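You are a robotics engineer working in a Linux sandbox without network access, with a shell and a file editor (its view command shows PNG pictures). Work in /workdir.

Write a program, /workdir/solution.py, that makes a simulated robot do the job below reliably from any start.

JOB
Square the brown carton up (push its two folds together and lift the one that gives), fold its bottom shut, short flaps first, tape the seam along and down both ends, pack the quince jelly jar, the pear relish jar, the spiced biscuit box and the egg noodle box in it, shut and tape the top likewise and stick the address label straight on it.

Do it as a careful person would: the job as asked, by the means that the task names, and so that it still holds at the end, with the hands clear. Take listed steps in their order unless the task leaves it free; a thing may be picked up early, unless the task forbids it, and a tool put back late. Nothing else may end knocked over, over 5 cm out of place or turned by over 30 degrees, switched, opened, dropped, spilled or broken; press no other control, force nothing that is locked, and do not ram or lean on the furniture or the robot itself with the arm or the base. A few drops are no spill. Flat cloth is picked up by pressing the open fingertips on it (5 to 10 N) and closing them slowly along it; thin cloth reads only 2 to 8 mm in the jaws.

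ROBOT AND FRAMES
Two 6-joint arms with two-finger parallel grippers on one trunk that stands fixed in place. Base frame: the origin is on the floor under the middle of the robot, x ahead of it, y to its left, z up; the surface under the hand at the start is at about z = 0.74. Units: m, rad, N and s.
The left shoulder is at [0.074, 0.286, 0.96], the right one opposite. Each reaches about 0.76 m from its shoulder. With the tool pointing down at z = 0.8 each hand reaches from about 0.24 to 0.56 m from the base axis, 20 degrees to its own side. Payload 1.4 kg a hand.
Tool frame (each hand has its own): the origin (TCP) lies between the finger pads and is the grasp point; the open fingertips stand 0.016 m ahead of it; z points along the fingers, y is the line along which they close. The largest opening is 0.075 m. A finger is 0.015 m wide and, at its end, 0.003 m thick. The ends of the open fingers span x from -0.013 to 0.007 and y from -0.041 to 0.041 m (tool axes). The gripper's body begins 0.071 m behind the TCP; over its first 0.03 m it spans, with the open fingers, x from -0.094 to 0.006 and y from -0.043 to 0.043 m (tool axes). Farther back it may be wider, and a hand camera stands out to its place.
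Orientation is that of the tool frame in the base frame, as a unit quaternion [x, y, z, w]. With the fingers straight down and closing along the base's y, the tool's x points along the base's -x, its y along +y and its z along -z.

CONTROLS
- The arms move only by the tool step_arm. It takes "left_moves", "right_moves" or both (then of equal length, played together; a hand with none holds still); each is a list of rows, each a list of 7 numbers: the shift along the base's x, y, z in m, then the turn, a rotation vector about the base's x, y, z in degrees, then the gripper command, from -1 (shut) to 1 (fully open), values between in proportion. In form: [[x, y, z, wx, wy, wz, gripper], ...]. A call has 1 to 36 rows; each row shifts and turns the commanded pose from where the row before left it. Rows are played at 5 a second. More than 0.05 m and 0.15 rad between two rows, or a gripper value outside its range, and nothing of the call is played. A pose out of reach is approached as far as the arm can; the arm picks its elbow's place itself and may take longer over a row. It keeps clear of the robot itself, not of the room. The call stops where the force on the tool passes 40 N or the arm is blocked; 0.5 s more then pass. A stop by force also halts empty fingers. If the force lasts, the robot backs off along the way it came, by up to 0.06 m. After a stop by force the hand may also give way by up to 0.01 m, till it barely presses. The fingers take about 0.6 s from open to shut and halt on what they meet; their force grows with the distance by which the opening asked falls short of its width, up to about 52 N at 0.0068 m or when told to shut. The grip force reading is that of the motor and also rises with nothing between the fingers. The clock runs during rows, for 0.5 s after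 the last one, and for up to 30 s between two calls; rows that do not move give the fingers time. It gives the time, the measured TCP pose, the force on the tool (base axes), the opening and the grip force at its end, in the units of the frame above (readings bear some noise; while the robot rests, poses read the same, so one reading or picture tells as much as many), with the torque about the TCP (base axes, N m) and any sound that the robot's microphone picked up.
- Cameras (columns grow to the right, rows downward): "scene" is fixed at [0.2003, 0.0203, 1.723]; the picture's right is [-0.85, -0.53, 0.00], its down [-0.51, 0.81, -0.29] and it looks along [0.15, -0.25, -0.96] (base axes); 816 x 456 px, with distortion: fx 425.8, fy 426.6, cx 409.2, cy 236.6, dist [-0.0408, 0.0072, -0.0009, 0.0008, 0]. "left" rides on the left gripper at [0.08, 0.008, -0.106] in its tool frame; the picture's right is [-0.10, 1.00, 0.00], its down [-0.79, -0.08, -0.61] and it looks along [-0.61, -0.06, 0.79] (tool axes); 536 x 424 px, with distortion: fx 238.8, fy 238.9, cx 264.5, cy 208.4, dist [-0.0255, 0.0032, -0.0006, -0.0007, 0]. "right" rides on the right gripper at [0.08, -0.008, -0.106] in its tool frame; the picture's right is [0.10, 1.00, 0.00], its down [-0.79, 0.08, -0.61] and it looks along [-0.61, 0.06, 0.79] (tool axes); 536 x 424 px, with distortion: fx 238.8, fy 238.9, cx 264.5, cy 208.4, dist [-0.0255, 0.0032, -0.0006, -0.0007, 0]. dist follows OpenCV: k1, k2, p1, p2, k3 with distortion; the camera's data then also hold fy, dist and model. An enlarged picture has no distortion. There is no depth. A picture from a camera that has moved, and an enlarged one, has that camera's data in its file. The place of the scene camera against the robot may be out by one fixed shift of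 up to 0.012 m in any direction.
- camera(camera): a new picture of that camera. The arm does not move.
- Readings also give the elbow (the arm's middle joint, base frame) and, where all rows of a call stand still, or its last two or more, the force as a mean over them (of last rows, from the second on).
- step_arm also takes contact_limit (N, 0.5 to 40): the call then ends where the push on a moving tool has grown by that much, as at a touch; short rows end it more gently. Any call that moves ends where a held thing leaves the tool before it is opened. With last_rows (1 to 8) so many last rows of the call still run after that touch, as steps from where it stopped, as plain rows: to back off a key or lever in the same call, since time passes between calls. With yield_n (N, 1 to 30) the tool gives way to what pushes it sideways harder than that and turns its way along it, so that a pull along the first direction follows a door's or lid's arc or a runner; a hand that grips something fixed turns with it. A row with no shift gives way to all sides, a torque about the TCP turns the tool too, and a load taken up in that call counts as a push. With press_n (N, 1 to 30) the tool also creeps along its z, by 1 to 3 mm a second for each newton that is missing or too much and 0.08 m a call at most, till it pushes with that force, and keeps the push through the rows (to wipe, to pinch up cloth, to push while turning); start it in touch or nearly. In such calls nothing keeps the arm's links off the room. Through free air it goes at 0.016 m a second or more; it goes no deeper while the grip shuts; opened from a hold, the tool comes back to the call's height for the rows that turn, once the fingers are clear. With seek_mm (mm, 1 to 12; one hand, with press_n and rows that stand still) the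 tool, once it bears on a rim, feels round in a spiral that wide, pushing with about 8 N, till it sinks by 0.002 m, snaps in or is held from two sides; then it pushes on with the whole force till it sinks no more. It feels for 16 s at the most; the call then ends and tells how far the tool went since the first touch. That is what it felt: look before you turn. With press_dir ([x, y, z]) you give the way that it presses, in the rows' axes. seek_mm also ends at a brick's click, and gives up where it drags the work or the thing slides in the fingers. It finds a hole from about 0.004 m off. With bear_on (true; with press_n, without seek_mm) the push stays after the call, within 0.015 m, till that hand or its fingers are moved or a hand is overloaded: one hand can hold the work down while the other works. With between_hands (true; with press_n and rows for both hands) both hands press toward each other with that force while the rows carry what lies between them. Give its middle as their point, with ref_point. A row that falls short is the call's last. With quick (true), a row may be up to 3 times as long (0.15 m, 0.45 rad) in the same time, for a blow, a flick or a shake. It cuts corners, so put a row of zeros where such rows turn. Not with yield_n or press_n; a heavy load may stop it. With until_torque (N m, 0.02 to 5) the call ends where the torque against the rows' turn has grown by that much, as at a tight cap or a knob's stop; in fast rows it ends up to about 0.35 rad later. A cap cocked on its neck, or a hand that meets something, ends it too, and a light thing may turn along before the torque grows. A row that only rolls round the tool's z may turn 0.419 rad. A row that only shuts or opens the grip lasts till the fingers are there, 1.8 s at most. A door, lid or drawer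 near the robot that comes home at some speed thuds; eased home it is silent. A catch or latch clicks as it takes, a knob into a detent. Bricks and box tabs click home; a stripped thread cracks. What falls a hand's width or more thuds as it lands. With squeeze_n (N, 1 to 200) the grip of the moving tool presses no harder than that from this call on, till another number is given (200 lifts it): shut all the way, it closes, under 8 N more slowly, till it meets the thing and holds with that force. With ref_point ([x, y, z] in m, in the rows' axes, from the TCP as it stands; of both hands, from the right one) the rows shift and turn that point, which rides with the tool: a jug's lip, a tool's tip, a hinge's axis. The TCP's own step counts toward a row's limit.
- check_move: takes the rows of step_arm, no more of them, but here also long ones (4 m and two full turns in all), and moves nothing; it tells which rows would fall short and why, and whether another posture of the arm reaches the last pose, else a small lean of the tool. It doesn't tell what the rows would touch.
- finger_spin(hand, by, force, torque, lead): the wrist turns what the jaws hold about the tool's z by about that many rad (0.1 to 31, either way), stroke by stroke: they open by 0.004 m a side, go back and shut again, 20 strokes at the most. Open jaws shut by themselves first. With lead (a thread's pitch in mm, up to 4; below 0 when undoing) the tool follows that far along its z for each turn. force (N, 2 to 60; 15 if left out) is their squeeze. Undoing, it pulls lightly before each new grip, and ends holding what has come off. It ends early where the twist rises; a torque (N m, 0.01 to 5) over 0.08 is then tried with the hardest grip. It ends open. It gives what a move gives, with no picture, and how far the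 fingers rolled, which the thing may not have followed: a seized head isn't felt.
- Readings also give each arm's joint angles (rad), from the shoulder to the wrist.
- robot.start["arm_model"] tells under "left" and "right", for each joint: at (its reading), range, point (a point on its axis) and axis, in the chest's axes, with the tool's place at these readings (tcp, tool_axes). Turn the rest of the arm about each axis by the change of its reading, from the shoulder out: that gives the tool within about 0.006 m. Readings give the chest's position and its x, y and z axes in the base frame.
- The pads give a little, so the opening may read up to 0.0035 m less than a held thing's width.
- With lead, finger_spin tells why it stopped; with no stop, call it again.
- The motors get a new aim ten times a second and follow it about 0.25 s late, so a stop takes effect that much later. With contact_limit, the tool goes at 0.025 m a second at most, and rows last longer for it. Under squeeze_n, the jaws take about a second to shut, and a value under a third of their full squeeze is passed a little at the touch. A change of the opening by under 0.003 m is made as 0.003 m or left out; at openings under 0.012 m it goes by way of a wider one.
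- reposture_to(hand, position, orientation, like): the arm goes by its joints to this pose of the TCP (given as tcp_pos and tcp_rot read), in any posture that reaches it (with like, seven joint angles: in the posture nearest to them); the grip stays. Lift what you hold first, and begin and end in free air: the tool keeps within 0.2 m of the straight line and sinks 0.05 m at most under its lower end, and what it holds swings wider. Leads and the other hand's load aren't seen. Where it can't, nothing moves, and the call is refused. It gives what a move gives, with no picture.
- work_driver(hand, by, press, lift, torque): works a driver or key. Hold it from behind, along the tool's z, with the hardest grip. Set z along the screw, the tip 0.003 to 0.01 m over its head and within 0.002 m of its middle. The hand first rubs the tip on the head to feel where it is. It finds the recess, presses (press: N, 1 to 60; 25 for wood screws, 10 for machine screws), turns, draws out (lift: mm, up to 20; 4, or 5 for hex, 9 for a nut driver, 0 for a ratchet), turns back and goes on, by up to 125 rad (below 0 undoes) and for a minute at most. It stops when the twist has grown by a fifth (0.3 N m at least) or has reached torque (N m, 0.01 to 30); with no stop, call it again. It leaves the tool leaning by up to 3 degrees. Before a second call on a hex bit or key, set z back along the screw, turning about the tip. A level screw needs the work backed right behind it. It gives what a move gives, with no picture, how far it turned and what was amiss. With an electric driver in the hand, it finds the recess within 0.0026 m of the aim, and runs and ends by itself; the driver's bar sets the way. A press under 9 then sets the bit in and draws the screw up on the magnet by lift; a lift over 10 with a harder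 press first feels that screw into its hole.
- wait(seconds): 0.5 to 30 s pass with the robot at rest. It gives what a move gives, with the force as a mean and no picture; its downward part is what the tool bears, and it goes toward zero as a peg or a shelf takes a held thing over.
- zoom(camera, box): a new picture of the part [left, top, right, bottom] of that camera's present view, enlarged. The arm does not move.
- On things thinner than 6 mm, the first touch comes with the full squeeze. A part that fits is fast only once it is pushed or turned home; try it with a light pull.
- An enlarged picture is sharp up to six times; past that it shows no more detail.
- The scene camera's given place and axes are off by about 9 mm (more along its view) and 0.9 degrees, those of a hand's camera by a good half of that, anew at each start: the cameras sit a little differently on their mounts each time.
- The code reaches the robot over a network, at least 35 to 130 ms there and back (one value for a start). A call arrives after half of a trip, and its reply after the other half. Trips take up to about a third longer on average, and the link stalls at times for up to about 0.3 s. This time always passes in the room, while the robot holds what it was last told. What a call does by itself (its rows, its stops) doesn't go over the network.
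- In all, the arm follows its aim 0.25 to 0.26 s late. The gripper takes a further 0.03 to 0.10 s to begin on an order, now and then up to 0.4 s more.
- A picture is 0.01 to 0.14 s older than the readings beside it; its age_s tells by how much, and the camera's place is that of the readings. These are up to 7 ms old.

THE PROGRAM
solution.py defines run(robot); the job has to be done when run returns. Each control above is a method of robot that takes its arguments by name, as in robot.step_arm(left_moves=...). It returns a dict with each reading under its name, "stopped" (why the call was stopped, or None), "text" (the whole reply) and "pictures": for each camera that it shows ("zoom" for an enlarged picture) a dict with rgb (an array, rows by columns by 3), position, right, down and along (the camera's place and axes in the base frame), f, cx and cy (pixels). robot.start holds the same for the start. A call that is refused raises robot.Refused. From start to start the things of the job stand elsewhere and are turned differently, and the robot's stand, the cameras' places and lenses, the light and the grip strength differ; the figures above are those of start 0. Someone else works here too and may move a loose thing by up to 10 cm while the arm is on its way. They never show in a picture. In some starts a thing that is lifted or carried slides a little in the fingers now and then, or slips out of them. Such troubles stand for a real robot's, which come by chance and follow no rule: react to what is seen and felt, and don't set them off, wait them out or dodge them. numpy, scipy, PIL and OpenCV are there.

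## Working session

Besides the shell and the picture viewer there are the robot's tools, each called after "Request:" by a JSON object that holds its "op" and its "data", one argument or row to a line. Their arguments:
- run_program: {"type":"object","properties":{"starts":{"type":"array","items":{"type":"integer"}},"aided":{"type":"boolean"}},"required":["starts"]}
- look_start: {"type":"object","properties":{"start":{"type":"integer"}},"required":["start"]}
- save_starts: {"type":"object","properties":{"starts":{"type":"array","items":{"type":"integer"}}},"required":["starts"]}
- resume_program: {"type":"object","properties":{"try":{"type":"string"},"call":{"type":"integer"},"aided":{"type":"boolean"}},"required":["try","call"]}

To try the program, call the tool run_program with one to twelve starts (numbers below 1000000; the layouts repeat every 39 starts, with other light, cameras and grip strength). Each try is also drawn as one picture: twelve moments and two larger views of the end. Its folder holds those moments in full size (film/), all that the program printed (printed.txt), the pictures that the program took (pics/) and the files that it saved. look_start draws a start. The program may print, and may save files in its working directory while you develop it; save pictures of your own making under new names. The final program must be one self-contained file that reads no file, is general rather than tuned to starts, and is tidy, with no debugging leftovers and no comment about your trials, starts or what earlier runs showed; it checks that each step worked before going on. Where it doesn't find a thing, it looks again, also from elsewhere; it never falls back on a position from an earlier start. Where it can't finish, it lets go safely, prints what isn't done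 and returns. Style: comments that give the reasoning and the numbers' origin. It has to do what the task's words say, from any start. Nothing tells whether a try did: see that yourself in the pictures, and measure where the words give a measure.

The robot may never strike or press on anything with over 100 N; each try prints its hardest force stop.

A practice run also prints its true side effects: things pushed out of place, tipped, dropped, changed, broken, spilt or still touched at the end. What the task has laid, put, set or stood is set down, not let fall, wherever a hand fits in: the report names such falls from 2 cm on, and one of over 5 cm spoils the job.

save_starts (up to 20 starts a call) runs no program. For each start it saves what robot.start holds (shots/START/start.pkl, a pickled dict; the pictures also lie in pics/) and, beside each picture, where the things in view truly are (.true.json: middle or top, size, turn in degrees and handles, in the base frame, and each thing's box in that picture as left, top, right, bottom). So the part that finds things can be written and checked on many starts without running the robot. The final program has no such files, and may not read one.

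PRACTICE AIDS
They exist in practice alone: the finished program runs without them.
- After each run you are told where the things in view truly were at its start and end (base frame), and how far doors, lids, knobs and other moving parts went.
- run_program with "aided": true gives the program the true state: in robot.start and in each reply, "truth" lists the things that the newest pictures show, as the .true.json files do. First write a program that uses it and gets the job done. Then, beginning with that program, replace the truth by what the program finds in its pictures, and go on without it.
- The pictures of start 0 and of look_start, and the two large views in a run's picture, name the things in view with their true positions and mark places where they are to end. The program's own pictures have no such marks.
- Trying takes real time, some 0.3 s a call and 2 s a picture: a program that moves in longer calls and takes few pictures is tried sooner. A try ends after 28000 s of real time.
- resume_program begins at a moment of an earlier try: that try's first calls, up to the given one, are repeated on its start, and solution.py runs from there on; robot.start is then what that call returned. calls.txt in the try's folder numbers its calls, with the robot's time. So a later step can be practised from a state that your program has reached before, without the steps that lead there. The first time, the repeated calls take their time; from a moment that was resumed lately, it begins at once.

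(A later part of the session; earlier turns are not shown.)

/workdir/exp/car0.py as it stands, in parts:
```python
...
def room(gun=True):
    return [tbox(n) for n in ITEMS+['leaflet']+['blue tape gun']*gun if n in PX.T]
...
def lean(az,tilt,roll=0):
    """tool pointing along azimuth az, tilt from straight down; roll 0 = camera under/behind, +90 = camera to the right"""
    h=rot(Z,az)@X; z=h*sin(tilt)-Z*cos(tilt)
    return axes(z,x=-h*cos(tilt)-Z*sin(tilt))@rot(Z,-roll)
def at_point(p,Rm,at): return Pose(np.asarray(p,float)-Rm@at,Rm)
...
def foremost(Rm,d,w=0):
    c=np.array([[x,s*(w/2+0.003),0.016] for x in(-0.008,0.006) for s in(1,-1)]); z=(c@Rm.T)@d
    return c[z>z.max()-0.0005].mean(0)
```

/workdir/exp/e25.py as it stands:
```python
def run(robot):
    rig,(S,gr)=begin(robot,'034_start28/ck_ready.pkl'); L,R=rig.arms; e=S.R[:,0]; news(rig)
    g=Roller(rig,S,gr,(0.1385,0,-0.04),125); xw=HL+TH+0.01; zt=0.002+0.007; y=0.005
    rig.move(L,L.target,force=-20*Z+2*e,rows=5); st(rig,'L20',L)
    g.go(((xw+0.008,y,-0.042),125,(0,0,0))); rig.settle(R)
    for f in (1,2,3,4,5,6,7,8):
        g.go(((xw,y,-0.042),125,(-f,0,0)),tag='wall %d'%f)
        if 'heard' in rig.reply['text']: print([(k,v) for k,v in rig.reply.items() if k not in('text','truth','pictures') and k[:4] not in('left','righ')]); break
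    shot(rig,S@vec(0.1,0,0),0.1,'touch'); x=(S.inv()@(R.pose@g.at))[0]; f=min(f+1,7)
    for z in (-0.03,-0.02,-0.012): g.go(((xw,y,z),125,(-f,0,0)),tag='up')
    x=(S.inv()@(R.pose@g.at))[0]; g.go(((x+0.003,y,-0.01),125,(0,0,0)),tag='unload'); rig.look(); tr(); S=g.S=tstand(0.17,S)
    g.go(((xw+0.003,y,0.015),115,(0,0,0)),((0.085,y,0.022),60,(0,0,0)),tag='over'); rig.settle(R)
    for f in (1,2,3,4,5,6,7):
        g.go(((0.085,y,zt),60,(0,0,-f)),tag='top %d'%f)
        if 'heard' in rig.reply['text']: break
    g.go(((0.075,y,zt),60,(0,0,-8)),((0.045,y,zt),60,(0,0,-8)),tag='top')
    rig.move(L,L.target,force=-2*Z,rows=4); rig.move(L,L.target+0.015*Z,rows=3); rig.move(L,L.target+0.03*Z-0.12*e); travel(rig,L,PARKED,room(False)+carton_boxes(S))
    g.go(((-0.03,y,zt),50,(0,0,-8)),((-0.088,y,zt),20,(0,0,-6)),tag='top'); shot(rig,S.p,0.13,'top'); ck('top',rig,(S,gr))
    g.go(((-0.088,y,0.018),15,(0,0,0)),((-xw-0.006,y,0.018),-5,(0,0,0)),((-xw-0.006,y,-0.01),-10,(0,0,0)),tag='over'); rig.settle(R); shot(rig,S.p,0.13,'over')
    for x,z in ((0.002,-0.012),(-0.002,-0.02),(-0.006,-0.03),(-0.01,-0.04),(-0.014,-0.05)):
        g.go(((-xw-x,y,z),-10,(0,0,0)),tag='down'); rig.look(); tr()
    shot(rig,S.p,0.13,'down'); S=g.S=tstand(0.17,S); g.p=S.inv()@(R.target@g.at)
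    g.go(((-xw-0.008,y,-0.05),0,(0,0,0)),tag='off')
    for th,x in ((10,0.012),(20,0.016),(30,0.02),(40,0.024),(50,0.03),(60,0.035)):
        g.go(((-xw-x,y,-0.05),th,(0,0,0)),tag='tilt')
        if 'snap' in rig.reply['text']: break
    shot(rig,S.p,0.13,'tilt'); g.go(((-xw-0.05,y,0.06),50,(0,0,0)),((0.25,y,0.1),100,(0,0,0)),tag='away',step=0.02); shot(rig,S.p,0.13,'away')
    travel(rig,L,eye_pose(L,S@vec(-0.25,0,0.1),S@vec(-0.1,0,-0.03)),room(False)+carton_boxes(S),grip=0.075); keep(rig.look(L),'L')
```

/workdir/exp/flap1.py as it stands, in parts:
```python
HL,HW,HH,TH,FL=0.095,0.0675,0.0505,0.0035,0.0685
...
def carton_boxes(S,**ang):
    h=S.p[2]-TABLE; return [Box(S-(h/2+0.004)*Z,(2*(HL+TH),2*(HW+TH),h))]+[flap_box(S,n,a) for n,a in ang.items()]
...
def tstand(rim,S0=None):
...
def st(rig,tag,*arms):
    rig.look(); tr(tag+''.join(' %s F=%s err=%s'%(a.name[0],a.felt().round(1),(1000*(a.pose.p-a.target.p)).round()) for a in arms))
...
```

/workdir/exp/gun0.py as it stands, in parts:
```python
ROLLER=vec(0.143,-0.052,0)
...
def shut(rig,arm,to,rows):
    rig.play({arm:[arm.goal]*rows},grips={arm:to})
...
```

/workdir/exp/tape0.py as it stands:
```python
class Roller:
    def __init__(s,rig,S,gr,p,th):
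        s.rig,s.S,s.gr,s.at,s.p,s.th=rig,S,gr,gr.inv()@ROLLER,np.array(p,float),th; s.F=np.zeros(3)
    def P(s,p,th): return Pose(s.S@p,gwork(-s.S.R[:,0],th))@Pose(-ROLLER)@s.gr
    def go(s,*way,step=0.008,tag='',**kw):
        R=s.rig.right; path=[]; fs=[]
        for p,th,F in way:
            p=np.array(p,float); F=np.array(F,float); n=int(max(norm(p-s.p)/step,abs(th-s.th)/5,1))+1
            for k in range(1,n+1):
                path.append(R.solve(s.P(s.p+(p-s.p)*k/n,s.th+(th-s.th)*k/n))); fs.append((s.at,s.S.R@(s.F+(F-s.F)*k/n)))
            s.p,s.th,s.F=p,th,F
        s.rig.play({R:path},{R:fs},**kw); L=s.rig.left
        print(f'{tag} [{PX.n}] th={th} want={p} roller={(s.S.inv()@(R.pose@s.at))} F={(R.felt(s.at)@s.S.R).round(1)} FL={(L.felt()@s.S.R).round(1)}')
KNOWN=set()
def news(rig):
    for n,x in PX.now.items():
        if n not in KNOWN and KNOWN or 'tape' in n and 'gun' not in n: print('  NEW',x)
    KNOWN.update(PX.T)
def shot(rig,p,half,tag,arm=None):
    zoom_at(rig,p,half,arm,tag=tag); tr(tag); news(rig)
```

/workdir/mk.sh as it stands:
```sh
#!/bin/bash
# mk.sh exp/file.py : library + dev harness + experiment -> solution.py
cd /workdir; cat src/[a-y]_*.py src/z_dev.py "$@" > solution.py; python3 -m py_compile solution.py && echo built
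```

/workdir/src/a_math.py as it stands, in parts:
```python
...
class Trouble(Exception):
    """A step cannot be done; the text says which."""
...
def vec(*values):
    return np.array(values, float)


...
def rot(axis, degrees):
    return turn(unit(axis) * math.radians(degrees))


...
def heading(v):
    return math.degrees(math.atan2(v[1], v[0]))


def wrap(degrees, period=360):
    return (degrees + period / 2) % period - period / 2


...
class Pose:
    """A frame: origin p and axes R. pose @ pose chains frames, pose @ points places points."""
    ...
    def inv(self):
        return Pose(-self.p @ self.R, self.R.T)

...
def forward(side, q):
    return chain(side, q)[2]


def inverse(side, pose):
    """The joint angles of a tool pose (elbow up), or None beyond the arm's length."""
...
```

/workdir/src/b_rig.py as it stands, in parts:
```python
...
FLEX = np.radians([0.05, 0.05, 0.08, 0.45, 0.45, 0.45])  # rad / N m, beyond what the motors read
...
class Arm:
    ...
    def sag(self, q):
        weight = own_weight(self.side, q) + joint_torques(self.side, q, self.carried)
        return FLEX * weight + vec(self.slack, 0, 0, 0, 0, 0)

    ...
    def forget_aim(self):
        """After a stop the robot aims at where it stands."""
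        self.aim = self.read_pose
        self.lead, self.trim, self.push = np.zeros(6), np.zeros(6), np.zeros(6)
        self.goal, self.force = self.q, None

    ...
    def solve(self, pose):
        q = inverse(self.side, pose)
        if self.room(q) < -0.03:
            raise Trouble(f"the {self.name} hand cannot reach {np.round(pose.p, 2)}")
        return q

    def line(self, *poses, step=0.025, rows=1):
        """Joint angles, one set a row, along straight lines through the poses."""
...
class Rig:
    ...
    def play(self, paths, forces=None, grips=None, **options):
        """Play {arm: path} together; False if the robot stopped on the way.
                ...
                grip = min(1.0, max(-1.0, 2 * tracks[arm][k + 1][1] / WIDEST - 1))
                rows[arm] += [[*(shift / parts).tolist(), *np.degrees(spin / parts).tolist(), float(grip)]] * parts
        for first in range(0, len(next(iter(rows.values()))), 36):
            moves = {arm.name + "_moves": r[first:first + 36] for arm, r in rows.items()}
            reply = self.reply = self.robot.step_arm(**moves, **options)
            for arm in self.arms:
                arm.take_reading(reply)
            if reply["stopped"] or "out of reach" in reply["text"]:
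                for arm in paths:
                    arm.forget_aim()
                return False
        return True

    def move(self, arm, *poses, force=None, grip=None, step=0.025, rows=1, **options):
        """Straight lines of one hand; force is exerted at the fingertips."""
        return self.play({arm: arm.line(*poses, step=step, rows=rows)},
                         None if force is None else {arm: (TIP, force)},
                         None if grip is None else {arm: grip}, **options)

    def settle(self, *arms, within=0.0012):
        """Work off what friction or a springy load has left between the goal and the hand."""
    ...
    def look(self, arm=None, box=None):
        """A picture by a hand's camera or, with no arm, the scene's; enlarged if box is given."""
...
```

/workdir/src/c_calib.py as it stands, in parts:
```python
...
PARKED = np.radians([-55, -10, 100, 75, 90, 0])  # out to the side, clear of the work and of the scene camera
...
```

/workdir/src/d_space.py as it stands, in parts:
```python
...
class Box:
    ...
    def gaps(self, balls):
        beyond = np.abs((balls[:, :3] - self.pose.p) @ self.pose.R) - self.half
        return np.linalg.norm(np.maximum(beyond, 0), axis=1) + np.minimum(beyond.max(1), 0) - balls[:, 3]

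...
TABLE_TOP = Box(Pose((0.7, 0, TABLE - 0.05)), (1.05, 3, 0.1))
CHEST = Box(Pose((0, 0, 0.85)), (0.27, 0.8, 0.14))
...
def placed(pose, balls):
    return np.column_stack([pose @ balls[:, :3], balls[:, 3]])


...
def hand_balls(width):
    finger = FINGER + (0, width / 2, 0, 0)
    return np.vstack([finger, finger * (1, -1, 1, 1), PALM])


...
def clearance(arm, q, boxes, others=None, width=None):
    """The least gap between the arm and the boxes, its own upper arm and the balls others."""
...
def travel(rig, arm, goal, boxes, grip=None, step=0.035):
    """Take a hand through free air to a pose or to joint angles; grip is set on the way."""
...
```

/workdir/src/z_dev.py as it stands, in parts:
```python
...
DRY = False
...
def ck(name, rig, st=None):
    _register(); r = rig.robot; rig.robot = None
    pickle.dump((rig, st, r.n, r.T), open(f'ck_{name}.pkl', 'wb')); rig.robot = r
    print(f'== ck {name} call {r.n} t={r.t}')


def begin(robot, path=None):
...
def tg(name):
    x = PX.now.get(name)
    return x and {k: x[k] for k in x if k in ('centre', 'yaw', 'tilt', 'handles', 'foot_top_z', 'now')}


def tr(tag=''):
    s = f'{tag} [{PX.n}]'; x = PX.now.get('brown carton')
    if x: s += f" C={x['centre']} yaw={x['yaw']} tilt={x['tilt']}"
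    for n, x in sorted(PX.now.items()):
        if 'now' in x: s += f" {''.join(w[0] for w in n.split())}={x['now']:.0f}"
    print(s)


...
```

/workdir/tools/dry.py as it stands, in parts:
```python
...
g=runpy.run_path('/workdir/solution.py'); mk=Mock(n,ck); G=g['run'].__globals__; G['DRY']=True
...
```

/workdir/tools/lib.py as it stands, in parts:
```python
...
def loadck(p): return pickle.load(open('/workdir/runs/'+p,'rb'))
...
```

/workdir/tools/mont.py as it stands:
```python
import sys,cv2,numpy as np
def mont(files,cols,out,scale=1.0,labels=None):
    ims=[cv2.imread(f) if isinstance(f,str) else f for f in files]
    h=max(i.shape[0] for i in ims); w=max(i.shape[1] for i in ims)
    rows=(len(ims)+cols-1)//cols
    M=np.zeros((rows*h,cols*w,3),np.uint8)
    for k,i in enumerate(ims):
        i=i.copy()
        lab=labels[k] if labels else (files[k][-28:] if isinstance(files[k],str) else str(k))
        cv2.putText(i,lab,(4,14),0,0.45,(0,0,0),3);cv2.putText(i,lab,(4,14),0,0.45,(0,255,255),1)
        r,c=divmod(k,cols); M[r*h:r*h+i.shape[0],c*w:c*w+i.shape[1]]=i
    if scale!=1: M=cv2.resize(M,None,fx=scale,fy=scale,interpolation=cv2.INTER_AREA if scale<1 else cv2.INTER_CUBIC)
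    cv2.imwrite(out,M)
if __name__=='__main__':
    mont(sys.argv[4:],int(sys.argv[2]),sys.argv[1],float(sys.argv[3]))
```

View /workdir/view/a.jpg

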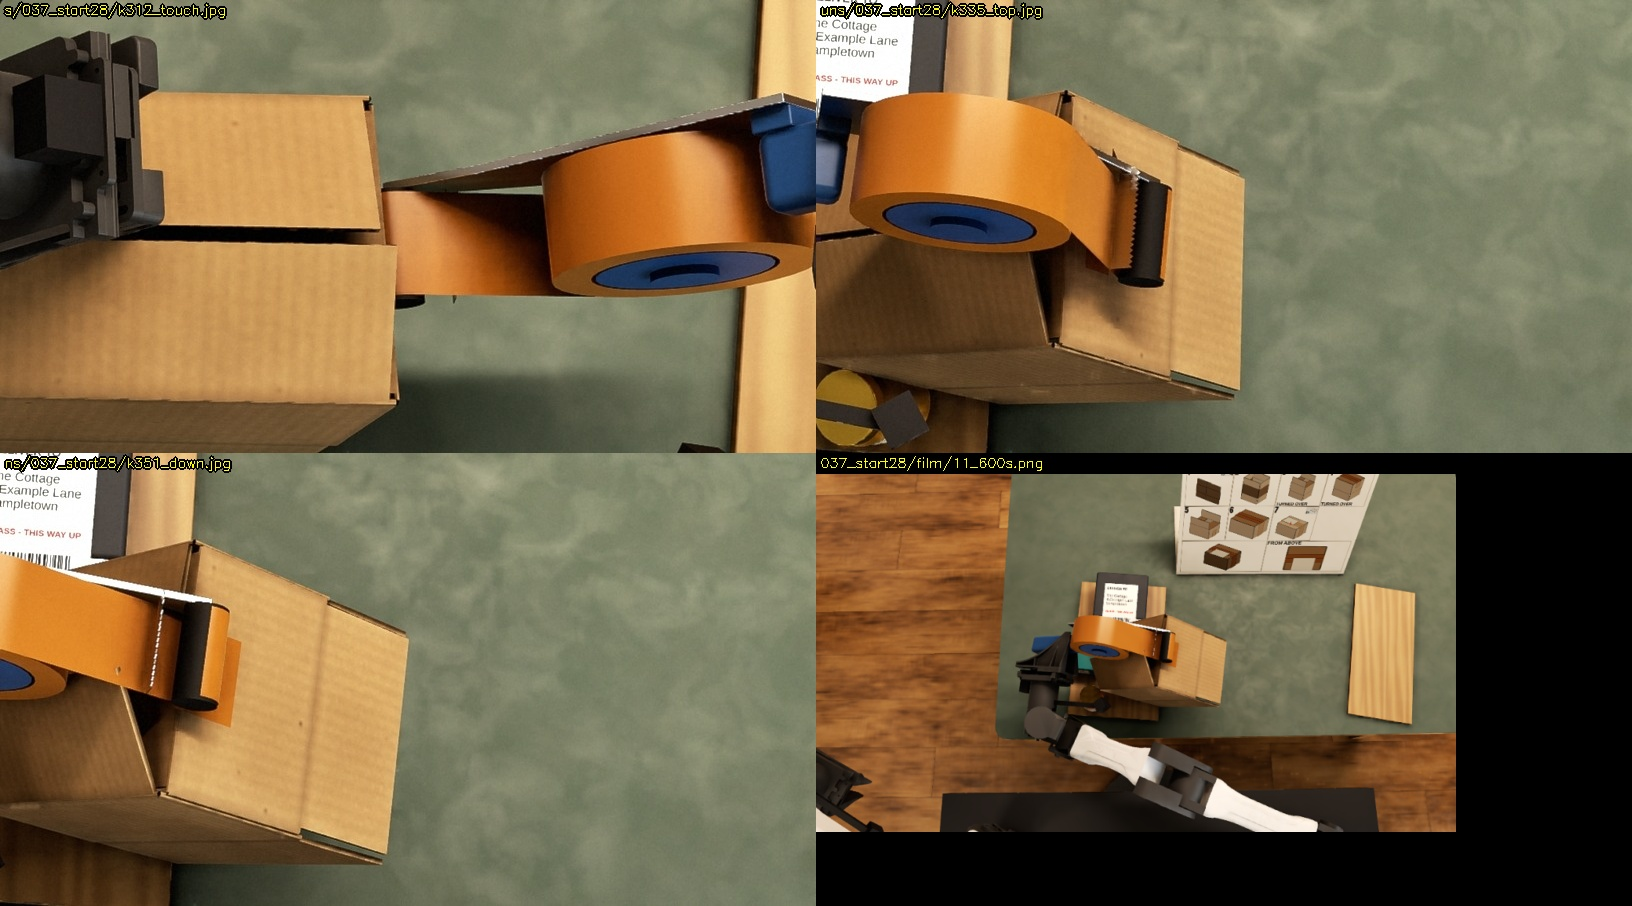

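```bash
cd /workdir; cat > tools/t1.py <<'E'
import sys; sys.path.insert(0,'/workdir/tools')
from lib import *
for f in ('car0','flap1','gun0'): exec(open(f'/workdir/exp/{f}.py').read())
rig,(S,gr),n,T=loadck('034_start28/ck_ready.pkl'); R=rig.right
for run,calls in (('035',(303,304,307,308)),('037',(309,310,311,313,315)),('036',(308,310,320,326))):
    for l in pickle.load(open(f'/workdir/runs/{run}_start28/log.pkl','rb')):
        if l[0] in calls and l[1]==1:
            q=l[3]+R.offset+R.sag(l[3])-FLEX*l[6]; G=S.inv()@forward(1,q)@gr.inv()
            print(run,l[0],'roller',G@ROLLER,'axis',G.R[:,2],'yaw %.1f'%math.degrees(math.asin(G.R[0,2])),'roll %.1f'%math.degrees(math.asin(G.R[2,2])))
E
python3 tools/t1.py; python3 tools/mont.py view/a.jpg 2 1 runs/035_start28/k306*.jpg runs/035_start28/k310*.jpg
```

```text
035 303 roller [ 0.1181  0.0023 -0.05  ] axis [ 0.0026 -1.     -0.0024] yaw 0.2 roll -0.1
035 304 roller [ 0.0906 -0.0043 -0.0432] axis [ 0.0385 -0.9993  0.0019] yaw 2.2 roll 0.1
035 307 roller [ 0.09   -0.0035 -0.0156] axis [ 0.0416 -0.9991 -0.0069] yaw 2.4 roll -0.4
035 308 roller [ 0.0724 -0.0157  0.0154] axis [ 0.0914 -0.9958  0.0053] yaw 5.2 roll 0.3
037 309 roller [ 0.1048  0.0025 -0.0406] axis [ 0.011  -0.9999  0.0029] yaw 0.6 roll 0.2
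037 310 roller [ 0.1043  0.002  -0.0416] axis [ 0.0113 -0.9999  0.0045] yaw 0.6 roll 0.3
037 311 roller [ 0.1003  0.0001 -0.04  ] axis [ 0.0207 -0.9998  0.0068] yaw 1.2 roll 0.4
037 313 roller [ 0.0994 -0.0031 -0.0339] axis [ 0.0151 -0.9995  0.0288] yaw 0.9 roll 1.6
037 315 roller [ 0.099  -0.0055 -0.0197] axis [ 0.0152 -0.9992  0.0358] yaw 0.9 roll 2.1
036 308 roller [0.0754 0.0027 0.0072] axis [ 0.0024 -1.      0.008 ] yaw 0.1 roll 0.5
036 310 roller [0.0717 0.0009 0.0073] axis [-0.0096 -0.9999  0.01  ] yaw -0.6 roll 0.6
036 320 roller [ 0.0284 -0.003   0.0061] axis [-0.0157 -0.9997  0.0166] yaw -0.9 roll 1.0
036 326 roller [-0.0611 -0.0021  0.0065] axis [-0.0127 -0.9998  0.0139] yaw -0.7 roll 0.8
```

View /workdir/view/a.jpg

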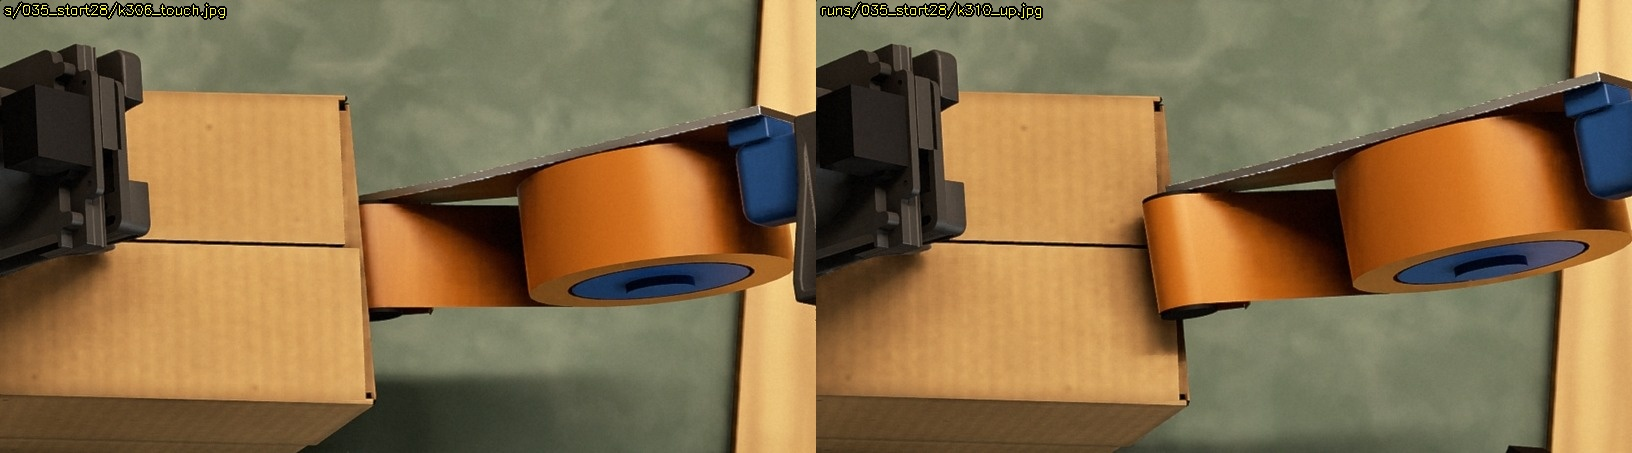

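```bash
cd /workdir; python3 - <<'E'
s=open('src/b_rig.py').read()
s=s.replace('''                for arm in paths:
                    arm.forget_aim()
''','''                for arm in self.arms if reply["stopped"] else paths:
                    arm.forget_aim()
''')
open('src/b_rig.py','w').write(s)
s=open('exp/e25.py').read()
s=s.replace("    rig.move(L,L.target,force=-20*Z+2*e,rows=5); st(rig,'L20',L)\n","    rig.move(L,L.target,force=-12*Z+1*e,rows=5); st(rig,'L12',L)\n")
s=s.replace("-0.042","-0.037").replace("for f in (1,2,3,4,5,6,7,8):","for f in (0.5,1,1.5,2,2.5,3,4,5,6):")
s=s.replace("print([(k,v) for k,v in rig.reply.items() if k not in('text','truth','pictures') and k[:4] not in('left','righ')]); ","")
s=s.replace("f=min(f+1,7)","f=min(f+0.5,6)").replace("for z in (-0.03,-0.02,-0.012): g.go(((xw,y,z),125,(-f,0,0)),tag='up')","for z,df in ((-0.028,0),(-0.02,0),(-0.012,0),(-0.012,1),(-0.012,2)):\n        g.go(((xw,y,z),125,(-f-df,0,0)),tag='up')\n        if 'heard' in rig.reply['text']: break")
s=s.replace("for f in (1,2,3,4,5,6,7):","for f in (0,0.7,1.4,2,3,4,5,6,7):")
open('exp/e25.py','w').write(s)
E
./mk.sh exp/car0.py exp/flap1.py exp/gun0.py exp/tape0.py exp/e25.py; python3 tools/dry.py | tail -4
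```

```text
built
dry run ok, robot time 80
```

Request:
{"op": "resume_program", "data": {
  "try": "runs/034_start28",
  "call": 302,
  "aided": true
}}

```text
start 28: the program ran to its end; ended at 624 s after 64 calls; force stops 0; side effects: parcel gun is still touched; picture: runs/038_start28/film.png
truly, at the start (base frame, m): quince jelly jar middle [0.365, 0.137, 0.782], turned -95.0 degrees; brown carton inside top [0.434, -0.153, 0.811], turned -115.0 degrees; pear relish jar middle [0.358, 0.042, 0.782], turned -95.0 degrees; spiced biscuit box middle [0.45, 0.135, 0.776], turned -95.0 degrees; egg noodle box middle [0.442, 0.025, 0.781], turned -95.0 degrees; address label middle [0.566, 0.073, 0.823], turned -95.0 degrees; brown carton back bottom flap middle [0.342, -0.259, 0.75], turned to 0.0 degrees (shut 90.0, open 0.0); brown carton back wall middle [0.419, -0.294, 0.75], turned to 178.0 degrees (shut 90.0, open 0.0); brown carton front bottom flap middle [0.398, -0.136, 0.742], turned to 0.0 degrees (shut 90.0, open 0.0); brown carton left bottom flap middle [0.413, -0.113, 0.748], turned to 0.0 degrees (shut 90.0, open 0.0); brown carton left wall middle [0.486, -0.146, 0.748], turned to 2.0 degrees (shut 90.0, open 0.0); brown carton back top flap middle [0.496, -0.33, 0.75], turned to 0.0 degrees (shut 90.0, open 0.0); brown carton front top flap middle [0.552, -0.207, 0.742], turned to 0.0 degrees (shut 90.0, open 0.0); brown carton left top flap middle [0.56, -0.18, 0.748], turned to 0.0 degrees (shut 90.0, open 0.0); blue tape gun middle [0.475, -0.551, 0.777], turned -11.0 degrees; parts board middle [0.491, 0.079, 0.744], turned -95.0 degrees
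truly, at the end (base frame, m): brown carton middle [0.362, -0.154, 0.859], turned -94.0 degrees; quince jelly jar middle [0.366, 0.141, 0.782], turned -95.0 degrees; brown carton inside top [0.431, -0.16, 0.904], turned -94.0 degrees; pear relish jar middle [0.358, 0.045, 0.782], turned -95.0 degrees; spiced biscuit box middle [0.451, 0.137, 0.776], turned -95.0 degrees; egg noodle box middle [0.442, 0.028, 0.781], turned -95.0 degrees; address label middle [0.566, 0.076, 0.823], turned -95.0 degrees; brown carton left wall middle [0.439, -0.06, 0.859], turned to 92.6 degrees (shut 90.0, open 0.0); brown carton left bottom flap middle [0.438, -0.094, 0.906], turned to 89.9 degrees (shut 90.0, open 0.0); blue tape gun middle [0.404, -0.487, 1.14], turned 69.0 degrees; brown carton back bottom flap middle [0.466, -0.156, 0.91], turned to 90.2 degrees (shut 90.0, open 0.0); brown carton left top flap middle [0.439, -0.06, 0.778], turned to 0.0 degrees (shut 90.0, open 0.0); brown carton front bottom flap middle [0.396, -0.157, 0.909], turned to 90.3 degrees (shut 90.0, open 0.0); brown carton back wall middle [0.501, -0.159, 0.859], turned to 87.4 degrees (shut 90.0, open 0.0); parts board middle [0.491, 0.082, 0.744], turned -95.0 degrees; brown carton right bottom flap middle [0.425, -0.219, 0.906], turned to 90.0 degrees (shut 90.0, open 0.0)
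truly, parts that move: brown carton back bottom flap turns from 90 (shut) to 0 (open) degrees: 0 at the start, 0 to 90.2 on the way, 90.2 at the end; brown carton back wall turns from 90 (shut) to 0 (open) degrees: 178 at the start, 87.4 to 178 on the way, 87.4 at the end; brown carton front bottom flap turns from 90 (shut) to 0 (open) degrees: 0 at the start, 0 to 90.4 on the way, 90.3 at the end; brown carton left bottom flap turns from 90 (shut) to 0 (open) degrees: 0 at the start, 0 to 90 on the way, 89.9 at the end; brown carton left wall turns from 90 (shut) to 0 (open) degrees: 2 at the start, 2 to 92.6 on the way, 92.6 at the end; brown carton back top flap turns from 90 (shut) to 0 (open) degrees: 0 at the start, 0 to 0 on the way, 0 at the end; brown carton front top flap turns from 90 (shut) to 0 (open) degrees: 0 at the start, 0 to 0 on the way, 0 at the end; brown carton left top flap turns from 90 (shut) to 0 (open) degrees: 0 at the start, 0 to 0 on the way, 0 at the end
.  -0.1] FL=[-0.1  0.3 -0.5]
over [343] C=[0.3529, -0.1518, 0.859] yaw=-94.25 tilt=90 bbf=90 bw=87 fbf=90 lbf=90 ltf=0 lw=93
down [344] th=-10 want=[-0.1105  0.005  -0.012 ] roller=[-0.1101  0.0051 -0.0153] F=[ 0.2 -0.2 -0.2] FL=[-0.1  0.3 -0. ]
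 [345] C=[0.3529, -0.1518, 0.859] yaw=-94.25 tilt=90 bbf=90 bw=87 fbf=90 lbf=90 ltf=0 lw=93
down [346] th=-10 want=[-0.1065  0.005  -0.02  ] roller=[-0.1084  0.0055 -0.0208] F=[ 0.7 -0.1 -0.3] FL=[-0.1  0.3 -0. ]
 [347] C=[0.3528, -0.1548, 0.859] yaw=-94.25 tilt=90 bbf=90 bw=87 fbf=90 lbf=90 ltf=0 lw=93
down [348] th=-10 want=[-0.1025  0.005  -0.03  ] roller=[-0.1049  0.0054 -0.028 ] F=[ 0.7 -0.1 -0.3] FL=[-0.1  0.3 -0. ]
 [349] C=[0.3537, -0.1579, 0.859] yaw=-94.25 tilt=90 bbf=90 bw=87 fbf=90 lbf=90 ltf=0 lw=93
down [350] th=-10 want=[-0.0985  0.005  -0.04  ] roller=[-0.1001  0.0054 -0.0363] F=[ 0.6 -0.2 -0.3] FL=[-0.1  0.3 -0. ]
 [351] C=[0.3536, -0.1629, 0.859] yaw=-95.25 tilt=90 bbf=90 bw=87 fbf=90 lbf=90 ltf=0 lw=93
down [352] th=-10 want=[-0.0945  0.005  -0.05  ] roller=[-0.0959  0.0054 -0.0488] F=[ 0.6 -0.2 -0.1] FL=[-0.1  0.3 -0. ]
 [353] C=[0.3536, -0.1659, 0.859] yaw=-95.25 tilt=90 bbf=90 bw=87 fbf=90 lbf=90 ltf=0 lw=93
down [354] C=[0.3536, -0.1659, 0.859] yaw=-95.25 tilt=90 bbf=90 bw=87 fbf=90 lbf=90 ltf=0 lw=93
rim [ 0.423  -0.1694  0.91  ] yaw -95.8 skew -2.9
off [355] th=0 want=[-0.1165  0.005  -0.05  ] roller=[-0.1153  0.0042 -0.0557] F=[ 0.6 -0.1 -0.1] FL=[-0.1  0.3 -0. ]
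tilt [356] th=10 want=[-0.1205  0.005  -0.05  ] roller=[-0.1211  0.0043 -0.0527] F=[ 0.9  0.1 -0.2] FL=[-0.1  0.3 -0. ]
tilt [357] th=20 want=[-0.1245  0.005  -0.05  ] roller=[-0.1257  0.0046 -0.051 ] F=[ 0.7 -0.  -0.1] FL=[-0.1  0.3 -0. ]
tilt [358] th=30 want=[-0.1285  0.005  -0.05  ] roller=[-0.1297  0.0042 -0.0516] F=[ 0.9  0.1 -0.3] FL=[-0.1  0.3 -0. ]
tilt [359] th=40 want=[-0.1325  0.005  -0.05  ] roller=[-0.1323  0.0048 -0.051 ] F=[ 1.1  0.1 -1.5] FL=[-0.1  0.3 -0. ]
tilt [360] th=50 want=[-0.1385  0.005  -0.05  ] roller=[-0.14    0.0058 -0.0501] F=[ 0.6 -0.4 -0.4] FL=[-0.2  0.3 -0. ]
tilt [361] th=60 want=[-0.1435  0.005  -0.05  ] roller=[-0.1462  0.0053 -0.0493] F=[ 0.6 -0.2 -0.7] FL=[-0.1  0.3 -0. ]
tilt [362] C=[0.3536, -0.1659, 0.859] yaw=-95.25 tilt=90 bbf=90 bw=87 fbf=90 lbf=90 ltf=0 lw=93 rbf=90
   [363] SOUND heard: snap
away [363] th=100 want=[0.25  0.005 0.1  ] roller=[0.2548 0.0075 0.1026] F=[-0.6  0.5 -2. ] FL=[-0.1  0.3  0.2]
away [364] C=[0.3536, -0.1659, 0.859] yaw=-95.25 tilt=90 bbf=90 fbf=90 rbf=90 rw=93
```

```bash
cd /workdir; cut -c1-135 runs/038_start28/printed.txt | head -36; python3 tools/mont.py view/a.jpg 3 0.66 runs/038_start28/k*.jpg
```

```text
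L12 l F=[ -0.4   0.5 -11.7] err=[ 1. -3. -3.] [304] C=[0.3557, -0.1609, 0.859] yaw=-91.25 tilt=90 bbf=90 bw=87 fbf=90 lbf=90 ltf=0 lw=9
 [305] th=125 want=[ 0.1165  0.005  -0.037 ] roller=[ 0.1174  0.0055 -0.0352] F=[-0.7  0.5 -0.6] FL=[ -0.5  -0.5 -11.7]
wall 0 [308] th=125 want=[ 0.1085  0.005  -0.037 ] roller=[ 0.1062  0.0046 -0.0364] F=[ 0.6 -1.7  1.4] FL=[ -0.5  -0.5 -11.8]
wall 1 [309] th=125 want=[ 0.1085  0.005  -0.037 ] roller=[ 0.1053  0.004  -0.037 ] F=[ 0.4 -1.9  1.4] FL=[ -0.5  -0.5 -11.8]
wall 1 [310] th=125 want=[ 0.1085  0.005  -0.037 ] roller=[ 0.105   0.0034 -0.0372] F=[ 0.  -2.   1.6] FL=[ -0.5  -0.5 -11.8]
wall 2 [311] th=125 want=[ 0.1085  0.005  -0.037 ] roller=[ 0.1052  0.004  -0.0366] F=[-0.5 -2.   1.4] FL=[ -0.5  -0.5 -11.8]
wall 2 [312] th=125 want=[ 0.1085  0.005  -0.037 ] roller=[ 0.1054  0.0039 -0.0369] F=[-1.  -2.1  1.5] FL=[ -0.6  -0.5 -11.7]
wall 3 [313] th=125 want=[ 0.1085  0.005  -0.037 ] roller=[ 0.1058  0.004  -0.0373] F=[-1.5 -2.1  1.7] FL=[ -0.6  -0.5 -11.7]
wall 4 [314] th=125 want=[ 0.1085  0.005  -0.037 ] roller=[ 0.106   0.0039 -0.0373] F=[-2.7 -1.9  1.4] FL=[ -0.6  -0.5 -11.7]
   [315] SOUND heard: rip
wall 5 [315] th=125 want=[ 0.1085  0.005  -0.037 ] roller=[ 0.1038  0.0026 -0.0367] F=[-3.  -2.3  1.9] FL=[ -0.6  -0.5 -11.7]
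touch [316] C=[0.3538, -0.1569, 0.859] yaw=-93.25 tilt=90 bbf=90 bw=87 fbf=90 lbf=90 ltf=0 lw=93 rbf=90 rw=93
up [317] th=125 want=[ 0.1085  0.005  -0.028 ] roller=[ 0.0986 -0.001  -0.0304] F=[-3.6 -1.8  1.2] FL=[ -0.6  -0.5 -11.7]
up [318] th=125 want=[ 0.1085  0.005  -0.02  ] roller=[ 0.0979 -0.001  -0.0212] F=[-3.3 -2.1  1.5] FL=[ -0.6  -0.5 -11.7]
   [319] SOUND heard: rip
up [319] th=125 want=[ 0.1085  0.005  -0.012 ] roller=[ 0.0982  0.0003 -0.0129] F=[-3.7 -1.9  0.9] FL=[ -0.6  -0.5 -11.8]
unload [320] th=125 want=[ 0.1012  0.005  -0.01  ] roller=[ 0.1031  0.008  -0.0088] F=[-0.3 -0.9 -0.3] FL=[ -0.6  -0.5 -11.8]
 [321] C=[0.3529, -0.1518, 0.859] yaw=-94.25 tilt=90 bbf=90 bw=87 fbf=90 lbf=90 ltf=0 lw=93 rbf=90 rw=93
rim [ 0.4219 -0.1533  0.91  ] yaw -93.5 skew -2.3
over [322] th=60 want=[0.085 0.005 0.022] roller=[0.0824 0.0051 0.0222] F=[ 0.7  0.2 -1.2] FL=[ -0.6  -0.5 -11.8]
top 0 [326] th=60 want=[0.085 0.005 0.009] roller=[0.0823 0.0084 0.0118] F=[-0.3 -2.1  1.1] FL=[ -0.6  -0.5 -11.8]
top 0 [327] th=60 want=[0.085 0.005 0.009] roller=[0.081  0.0066 0.0063] F=[-0.  -2.   0.5] FL=[ -0.6  -0.5 -11.8]
top 1 [328] th=60 want=[0.085 0.005 0.009] roller=[0.0827 0.0062 0.005 ] F=[-0.4 -2.8  0.5] FL=[ -0.6  -0.5 -11.8]
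top 2 [329] th=60 want=[0.085 0.005 0.009] roller=[0.0827 0.0064 0.0054] F=[-0.4 -2.8 -0.2] FL=[ -0.6  -0.5 -11.8]
top 3 [330] th=60 want=[0.085 0.005 0.009] roller=[0.0826 0.0064 0.0055] F=[-0.4 -2.7 -1.2] FL=[ -0.6  -0.5 -11.8]
   [331] SOUND heard: rip
top 4 [331] th=60 want=[0.085 0.005 0.009] roller=[0.0819 0.0065 0.0055] F=[-0.2 -2.4 -2.4] FL=[ -0.6  -0.5 -11.8]
   [332] SOUND heard: rip
top [332] th=60 want=[0.045 0.005 0.009] roller=[0.0556 0.0002 0.0059] F=[-0.7 -1.2 -6.7] FL=[ -0.6  -0.5 -11.8]
   [337] SOUND heard: rip, rip, rip
top [337] th=20 want=[-0.088  0.005  0.009] roller=[-0.0896  0.0036  0.0058] F=[ 0.7  0.2 -5.5] FL=[-0.1  0.3 -0.5]
top [338] C=[0.3529, -0.1518, 0.859] yaw=-94.25 tilt=90 bbf=90 bw=87 fbf=90 lbf=90 ltf=0 lw=93
== ck top call 338 t=590.4
over [339] th=-10 want=[-0.1145  0.005  -0.01  ] roller=[-0.1132  0.0016 -0.0069] F=[ 0.2  0.  -0.1] FL=[-0.1  0.3 -0.5]
over [343] C=[0.3529, -0.1518, 0.859] yaw=-94.25 tilt=90 bbf=90 bw=87 fbf=90 lbf=90 ltf=0 lw=93
down [344] th=-10 want=[-0.1105  0.005  -0.012 ] roller=[-0.1101  0.0051 -0.0153] F=[ 0.2 -0.2 -0.2] FL=[-0.1  0.3 -0. ]
```

View /workdir/view/a.jpg

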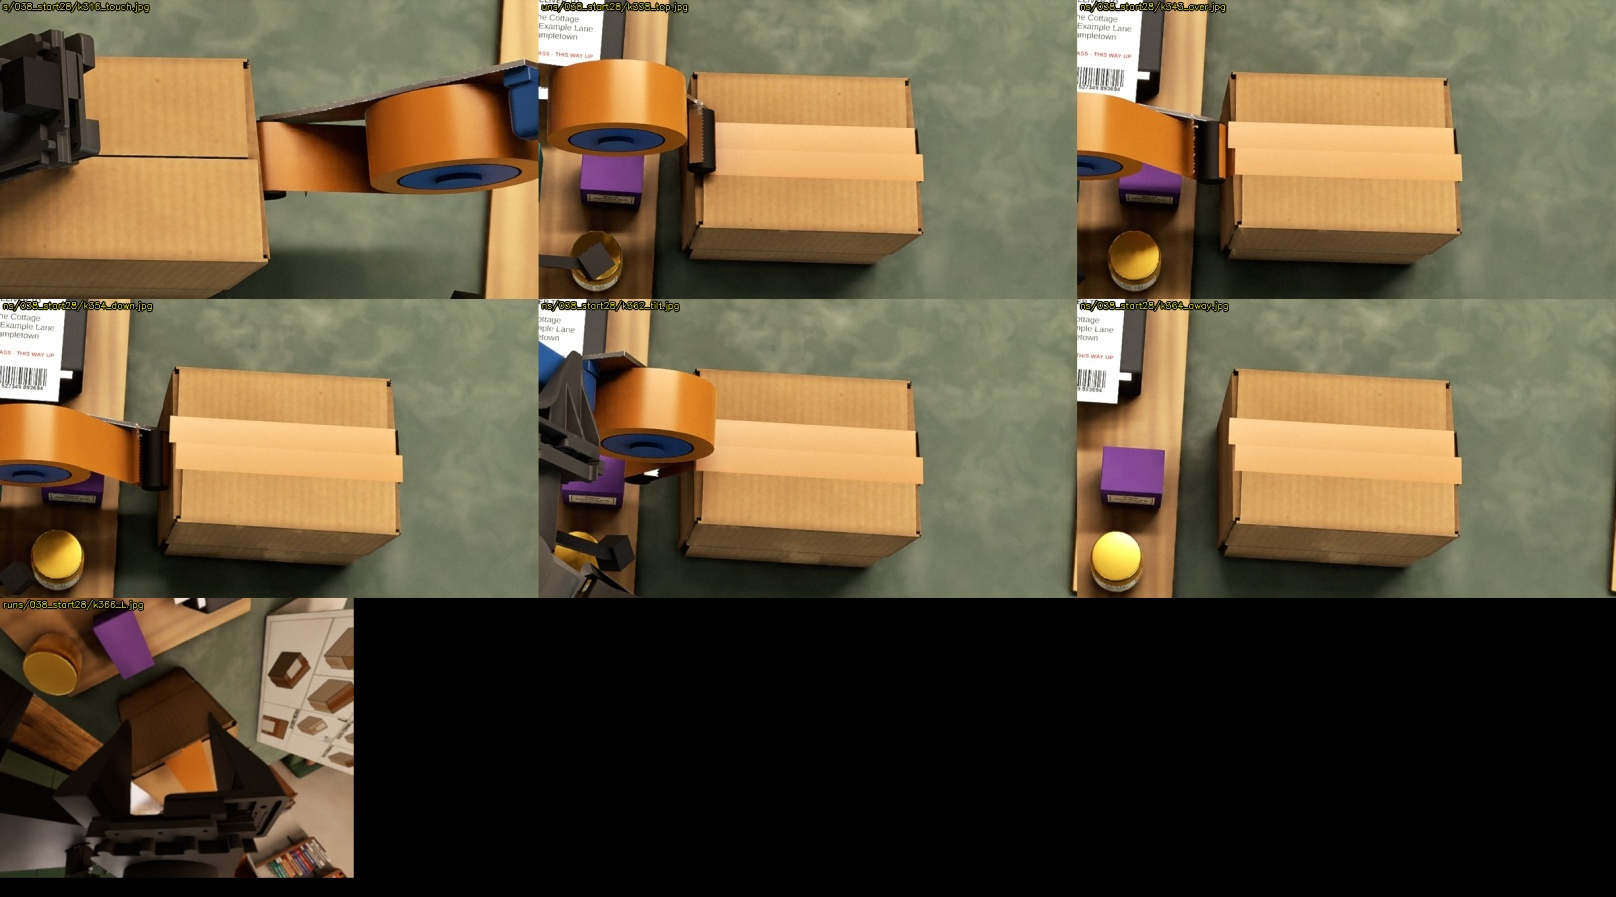

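```bash
cd /workdir
cat >> exp/tape0.py <<'E'
def heard(rig,w): return w in (rig.reply.get('heard') or '')
def plan_touch(rig,arm,stations,boxes,width=0,follow=(0,),mate=None):
    """stations: (point, push direction, turn so far, boxes of the work)"""
    H=hand_balls(width); body=H[H[:,2]<-0.012]; az0=heading(stations[0][0]-vec(0.06,-0.3*arm.side,0)); best=(0.05,None)
    def pose(R0,k,p,d,a): Rm=rot(Z,k*a)@R0; return at_point(p,Rm,foremost(Rm,d,width))
    for az in range(-180,180,30):
      for t in (5,15,30,45,60):
        for ro in range(-90,91,45):
          R0=lean(az0+az,t,ro)
          for k in follow:
            s=2
            for p,d,a,work in stations[::-1]:
                T=pose(R0,k,p,d,a); q=inverse(arm.side,T); s=min(s,arm.room(q)/0.15)
                if s>best[0]: s=min(s,min(b.gaps(placed(T,body)).min() for b in work)/0.006)
                if s>best[0]: s=min(s,clearance(arm,q,boxes,mate,width)/0.015)
                if s<=best[0]: break
            else: best=s,(R0,k),(az0+az,t,ro,k)
    if best[1] is None: raise Trouble('no touch')
    print('touch',arm.name,'%.2f'%best[0],best[2]); return lambda p,d,a=0: pose(*best[1],p,d,a)
def spin_stroke(rig,S,boxes,centre,by):
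    """clockwise by `by` degrees"""
    L,R=rig.arms; k=round(wrap(heading(S.R[:,0])-20*0)/90); A=S.R@rot(Z,-90*k); hx,hy=(HL+TH,HW+TH) if k%2==0 else (HW+TH,HL+TH)
    def frame(s): return Pose(S.p+s*(vec(*centre,S.p[2])-S.p),rot(Z,-by*s)@A)
    def station(arm,s,off=0):
        F=frame(s); return F@vec(arm.side*(hx+off),-arm.side*(hy-0.02),-0.028),-arm.side*F.R[:,0],-by*s
    car=lambda s: carton_boxes(Pose(frame(s).p,frame(s).R@rot(Z,90*k))); P={}
    for arm in (R,L): P[arm]=plan_touch(rig,arm,[(*station(arm,s),car(s)) for s in (0,0.33,0.67,1)],boxes+[TABLE_TOP,CHEST],follow=(0,0.5,1))
    for arm in (R,L): travel(rig,arm,P[arm](*station(arm,0,0.015)),boxes+car(0),grip=0)
    rig.settle(L,R); rig.play({a:a.line(P[a](*station(a,0)),rows=4) for a in rig.arms})
    for part in np.linspace(0,1,19)[1:].reshape(2,-1):
        rig.play({a:[a.solve(P[a](*station(a,s))) for s in part] for a in rig.arms}); st(rig,'spin',L,R)
    rig.play({a:a.line(P[a](*station(a,1,0.015)),P[a](*station(a,1,0.02))+0.06*Z,step=0.015) for a in rig.arms})
    return Pose(frame(1).p,rot(Z,-by)@S.R)
def gun_down(rig,G,gr,boxes):
    R=rig.right; T=G@gr; travel(rig,R,T+0.06*Z,boxes); rig.settle(R); rig.move(R,T,step=0.01); R.carried=[]; R.held=np.zeros((0,4)); shut(rig,R,0,2); shut(rig,R,0.05,6); rig.move(R,T+0.06*Z); rig.look(); print('gun at',tg('blue tape gun'),G.p)
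E
cat > exp/e26.py <<'E'
def run(robot):
    rig,(S,gr)=begin(robot,'034_start28/ck_ready.pkl'); L,R=rig.arms; e=S.R[:,0]; news(rig)
    g=Roller(rig,S,gr,(0.1385,0,-0.04),125); xw=HL+TH+0.01; zt=0.007; y=0.005; O=(0,0,0)
    def trial(tag,way):
        for p,th in way:
            g.go(((p[0],y,p[1]),th,O),tag=tag)
            if heard(rig,'snap'): print('  CUT',tag,p,th); return True
    def stick(x0,x1,th=60):
        g.go(((x0,y,0.025),th,O),step=0.02); g.go(((x0,y,zt),th,O),((x0,y,zt),th,(0,0,-6)),((x1,y,zt),th,(0,0,-6)),tag='stick')
    g.go(((0.14,y,0.04),100,O),step=0.02); stick(0.068,0.045)
    c=trial('A',[((0.045,0.014),70),((0.015,0.014),100),((0.01,0.012),115),((0.01,0.012),125),((0.01,0.012),132),((0.01,0.013),139),((-0.005,0.013),139)]); shot(rig,S.p,0.13,'A')
    rig.move(L,L.target+0.015*Z,rows=3); rig.move(L,L.target+0.03*Z-0.12*e); travel(rig,L,PARKED,room(False)+carton_boxes(S)); rig.look(); tr('Loff')
    stick(0.03,0.02); trial('B',[((0.02,h),60) for h in (0.05,0.08,0.11,0.14,0.17)]+[((0.02+x,0.17),80) for x in (0.05,0.1,0.15,0.2,0.25)])
    stick(0.0,-0.015); trial('C',[((-0.015,0.016),60),((0.015,0.016),60),((0.04,0.016),60),((0.04,0.016),40),((0.04,0.016),20),((0.07,0.016),20),((0.12,0.016),20),((0.13,-0.02),50)])
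    g.go(((g.p[0],y,0.04),60,O),step=0.02)
    stick(-0.03,-0.068); trial('D',[((-0.068,0.014),70),((-0.13,0.012),90),((-0.135,0.008),105),((-0.135,0.004),115)]+[((-0.135,h),115) for h in (-0.003,-0.01,-0.017)]+[((-0.16,-0.017),115)]); shot(rig,S.p,0.13,'D')
    g.go(((g.p[0],y,0.05),100,O),((0.2,y,0.05),100,O),step=0.025,tag='back'); shot(rig,S.p,0.13,'back')
    G=Pose((0.4285,-0.5796,0.777),rot(Z,34.75)); gun_down(rig,G,gr,room(False)+carton_boxes(S)); S=tstand(0.17,S); ck('gundown',rig,(S,G))
    for k in range(2):
        S=spin_stroke(rig,S,room(),(0.42,-0.19),90); print('want',S.p,heading(S.R[:,0])); rig.look(); tr('spun')
        if not DRY:
            c=PX.now.get('brown carton')
            if c: S=Pose(vec(*c['centre'][:2],S.p[2])+rot(Z,c['yaw'])@Y*(HW+TH/2),rot(Z,c['yaw'])); print('is',S.p,c['yaw'])
E
./mk.sh exp/car0.py exp/flap1.py exp/gun0.py exp/tape0.py exp/e26.py; time python3 tools/dry.py -v | grep -v "^[A-D] \|^stick\|^ \[" | tail -24
```

```text
built
Loff [317] C=[0.3471, -0.1726, 0.859] yaw=-92.5 tilt=90 bbf=90 btf=-0 bw=87 fbf=90 ftf=0 lbf=90 ltf=0 lw=93 rbf=90 rtf=0 rw=93
back [352] th=100 want=[0.2   0.005 0.05 ] roller=[0.2214 0.036  0.0993] F=[-1.8  2.7 -7.1] FL=[-0.   0.4  0.4]
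back [353] C=[0.3471, -0.1726, 0.859] yaw=-92.5 tilt=90 bbf=90 btf=-0 bw=87 fbf=90 ftf=0 lbf=90 ltf=0 lw=93 rbf=90 rtf=0 rw=93
gun at {'centre': [0.4067, -0.4365, 0.958], 'yaw': 76.5, 'tilt': 96, 'foot_top_z': [0.795, 1.122], 'handles': [[0.3949, -0.475, 1.045]]} [ 0.4285 -0.5796  0.777 ]
== ck gundown call 362 t=95.9
touch right 0.20 (-82.20308963244281, 30, 90, 0)
touch left 2.00 (-51.95458602176279, 60, -45, 0.5)

contextlib.redirect_stdout(buf if '-v' not in sys.argv else sys.stdout): g['run'](mk)
                                                                                  ~~~~~~~~^^^^
  File "/workdir/solution.py", line 1116, in run
    S=spin_stroke(rig,S,room(),(0.42,-0.19),90); print('want',S.p,heading(S.R[:,0])); rig.look(); tr('spun')
  File "/workdir/solution.py", line 1089, in spin_stroke
    for arm in (R,L): travel(rig,arm,P[arm](*station(arm,0,0.015)),boxes+car(0),grip=0)
                      ~~~~~~^^^^^^^^^^^^^^^^^^^^^^^^^^^^^^^^^^^^^^^^^^^^^^^^^^^^^^^^^^^
  File "/workdir/solution.py", line 710, in travel
    end = arm.solve(goal) if isinstance(goal, Pose) else goal
          ~~~~~~~~~^^^^^^
  File "/workdir/solution.py", line 237, in solve
    raise Trouble(f"the {self.name} hand cannot reach {np.round(pose.p, 2)}")
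sol.Trouble: the right hand cannot reach [ 0.51 -0.23  0.9 ]

real	0m1.262s
user	0m1.223s
sys	0m0.122s
```

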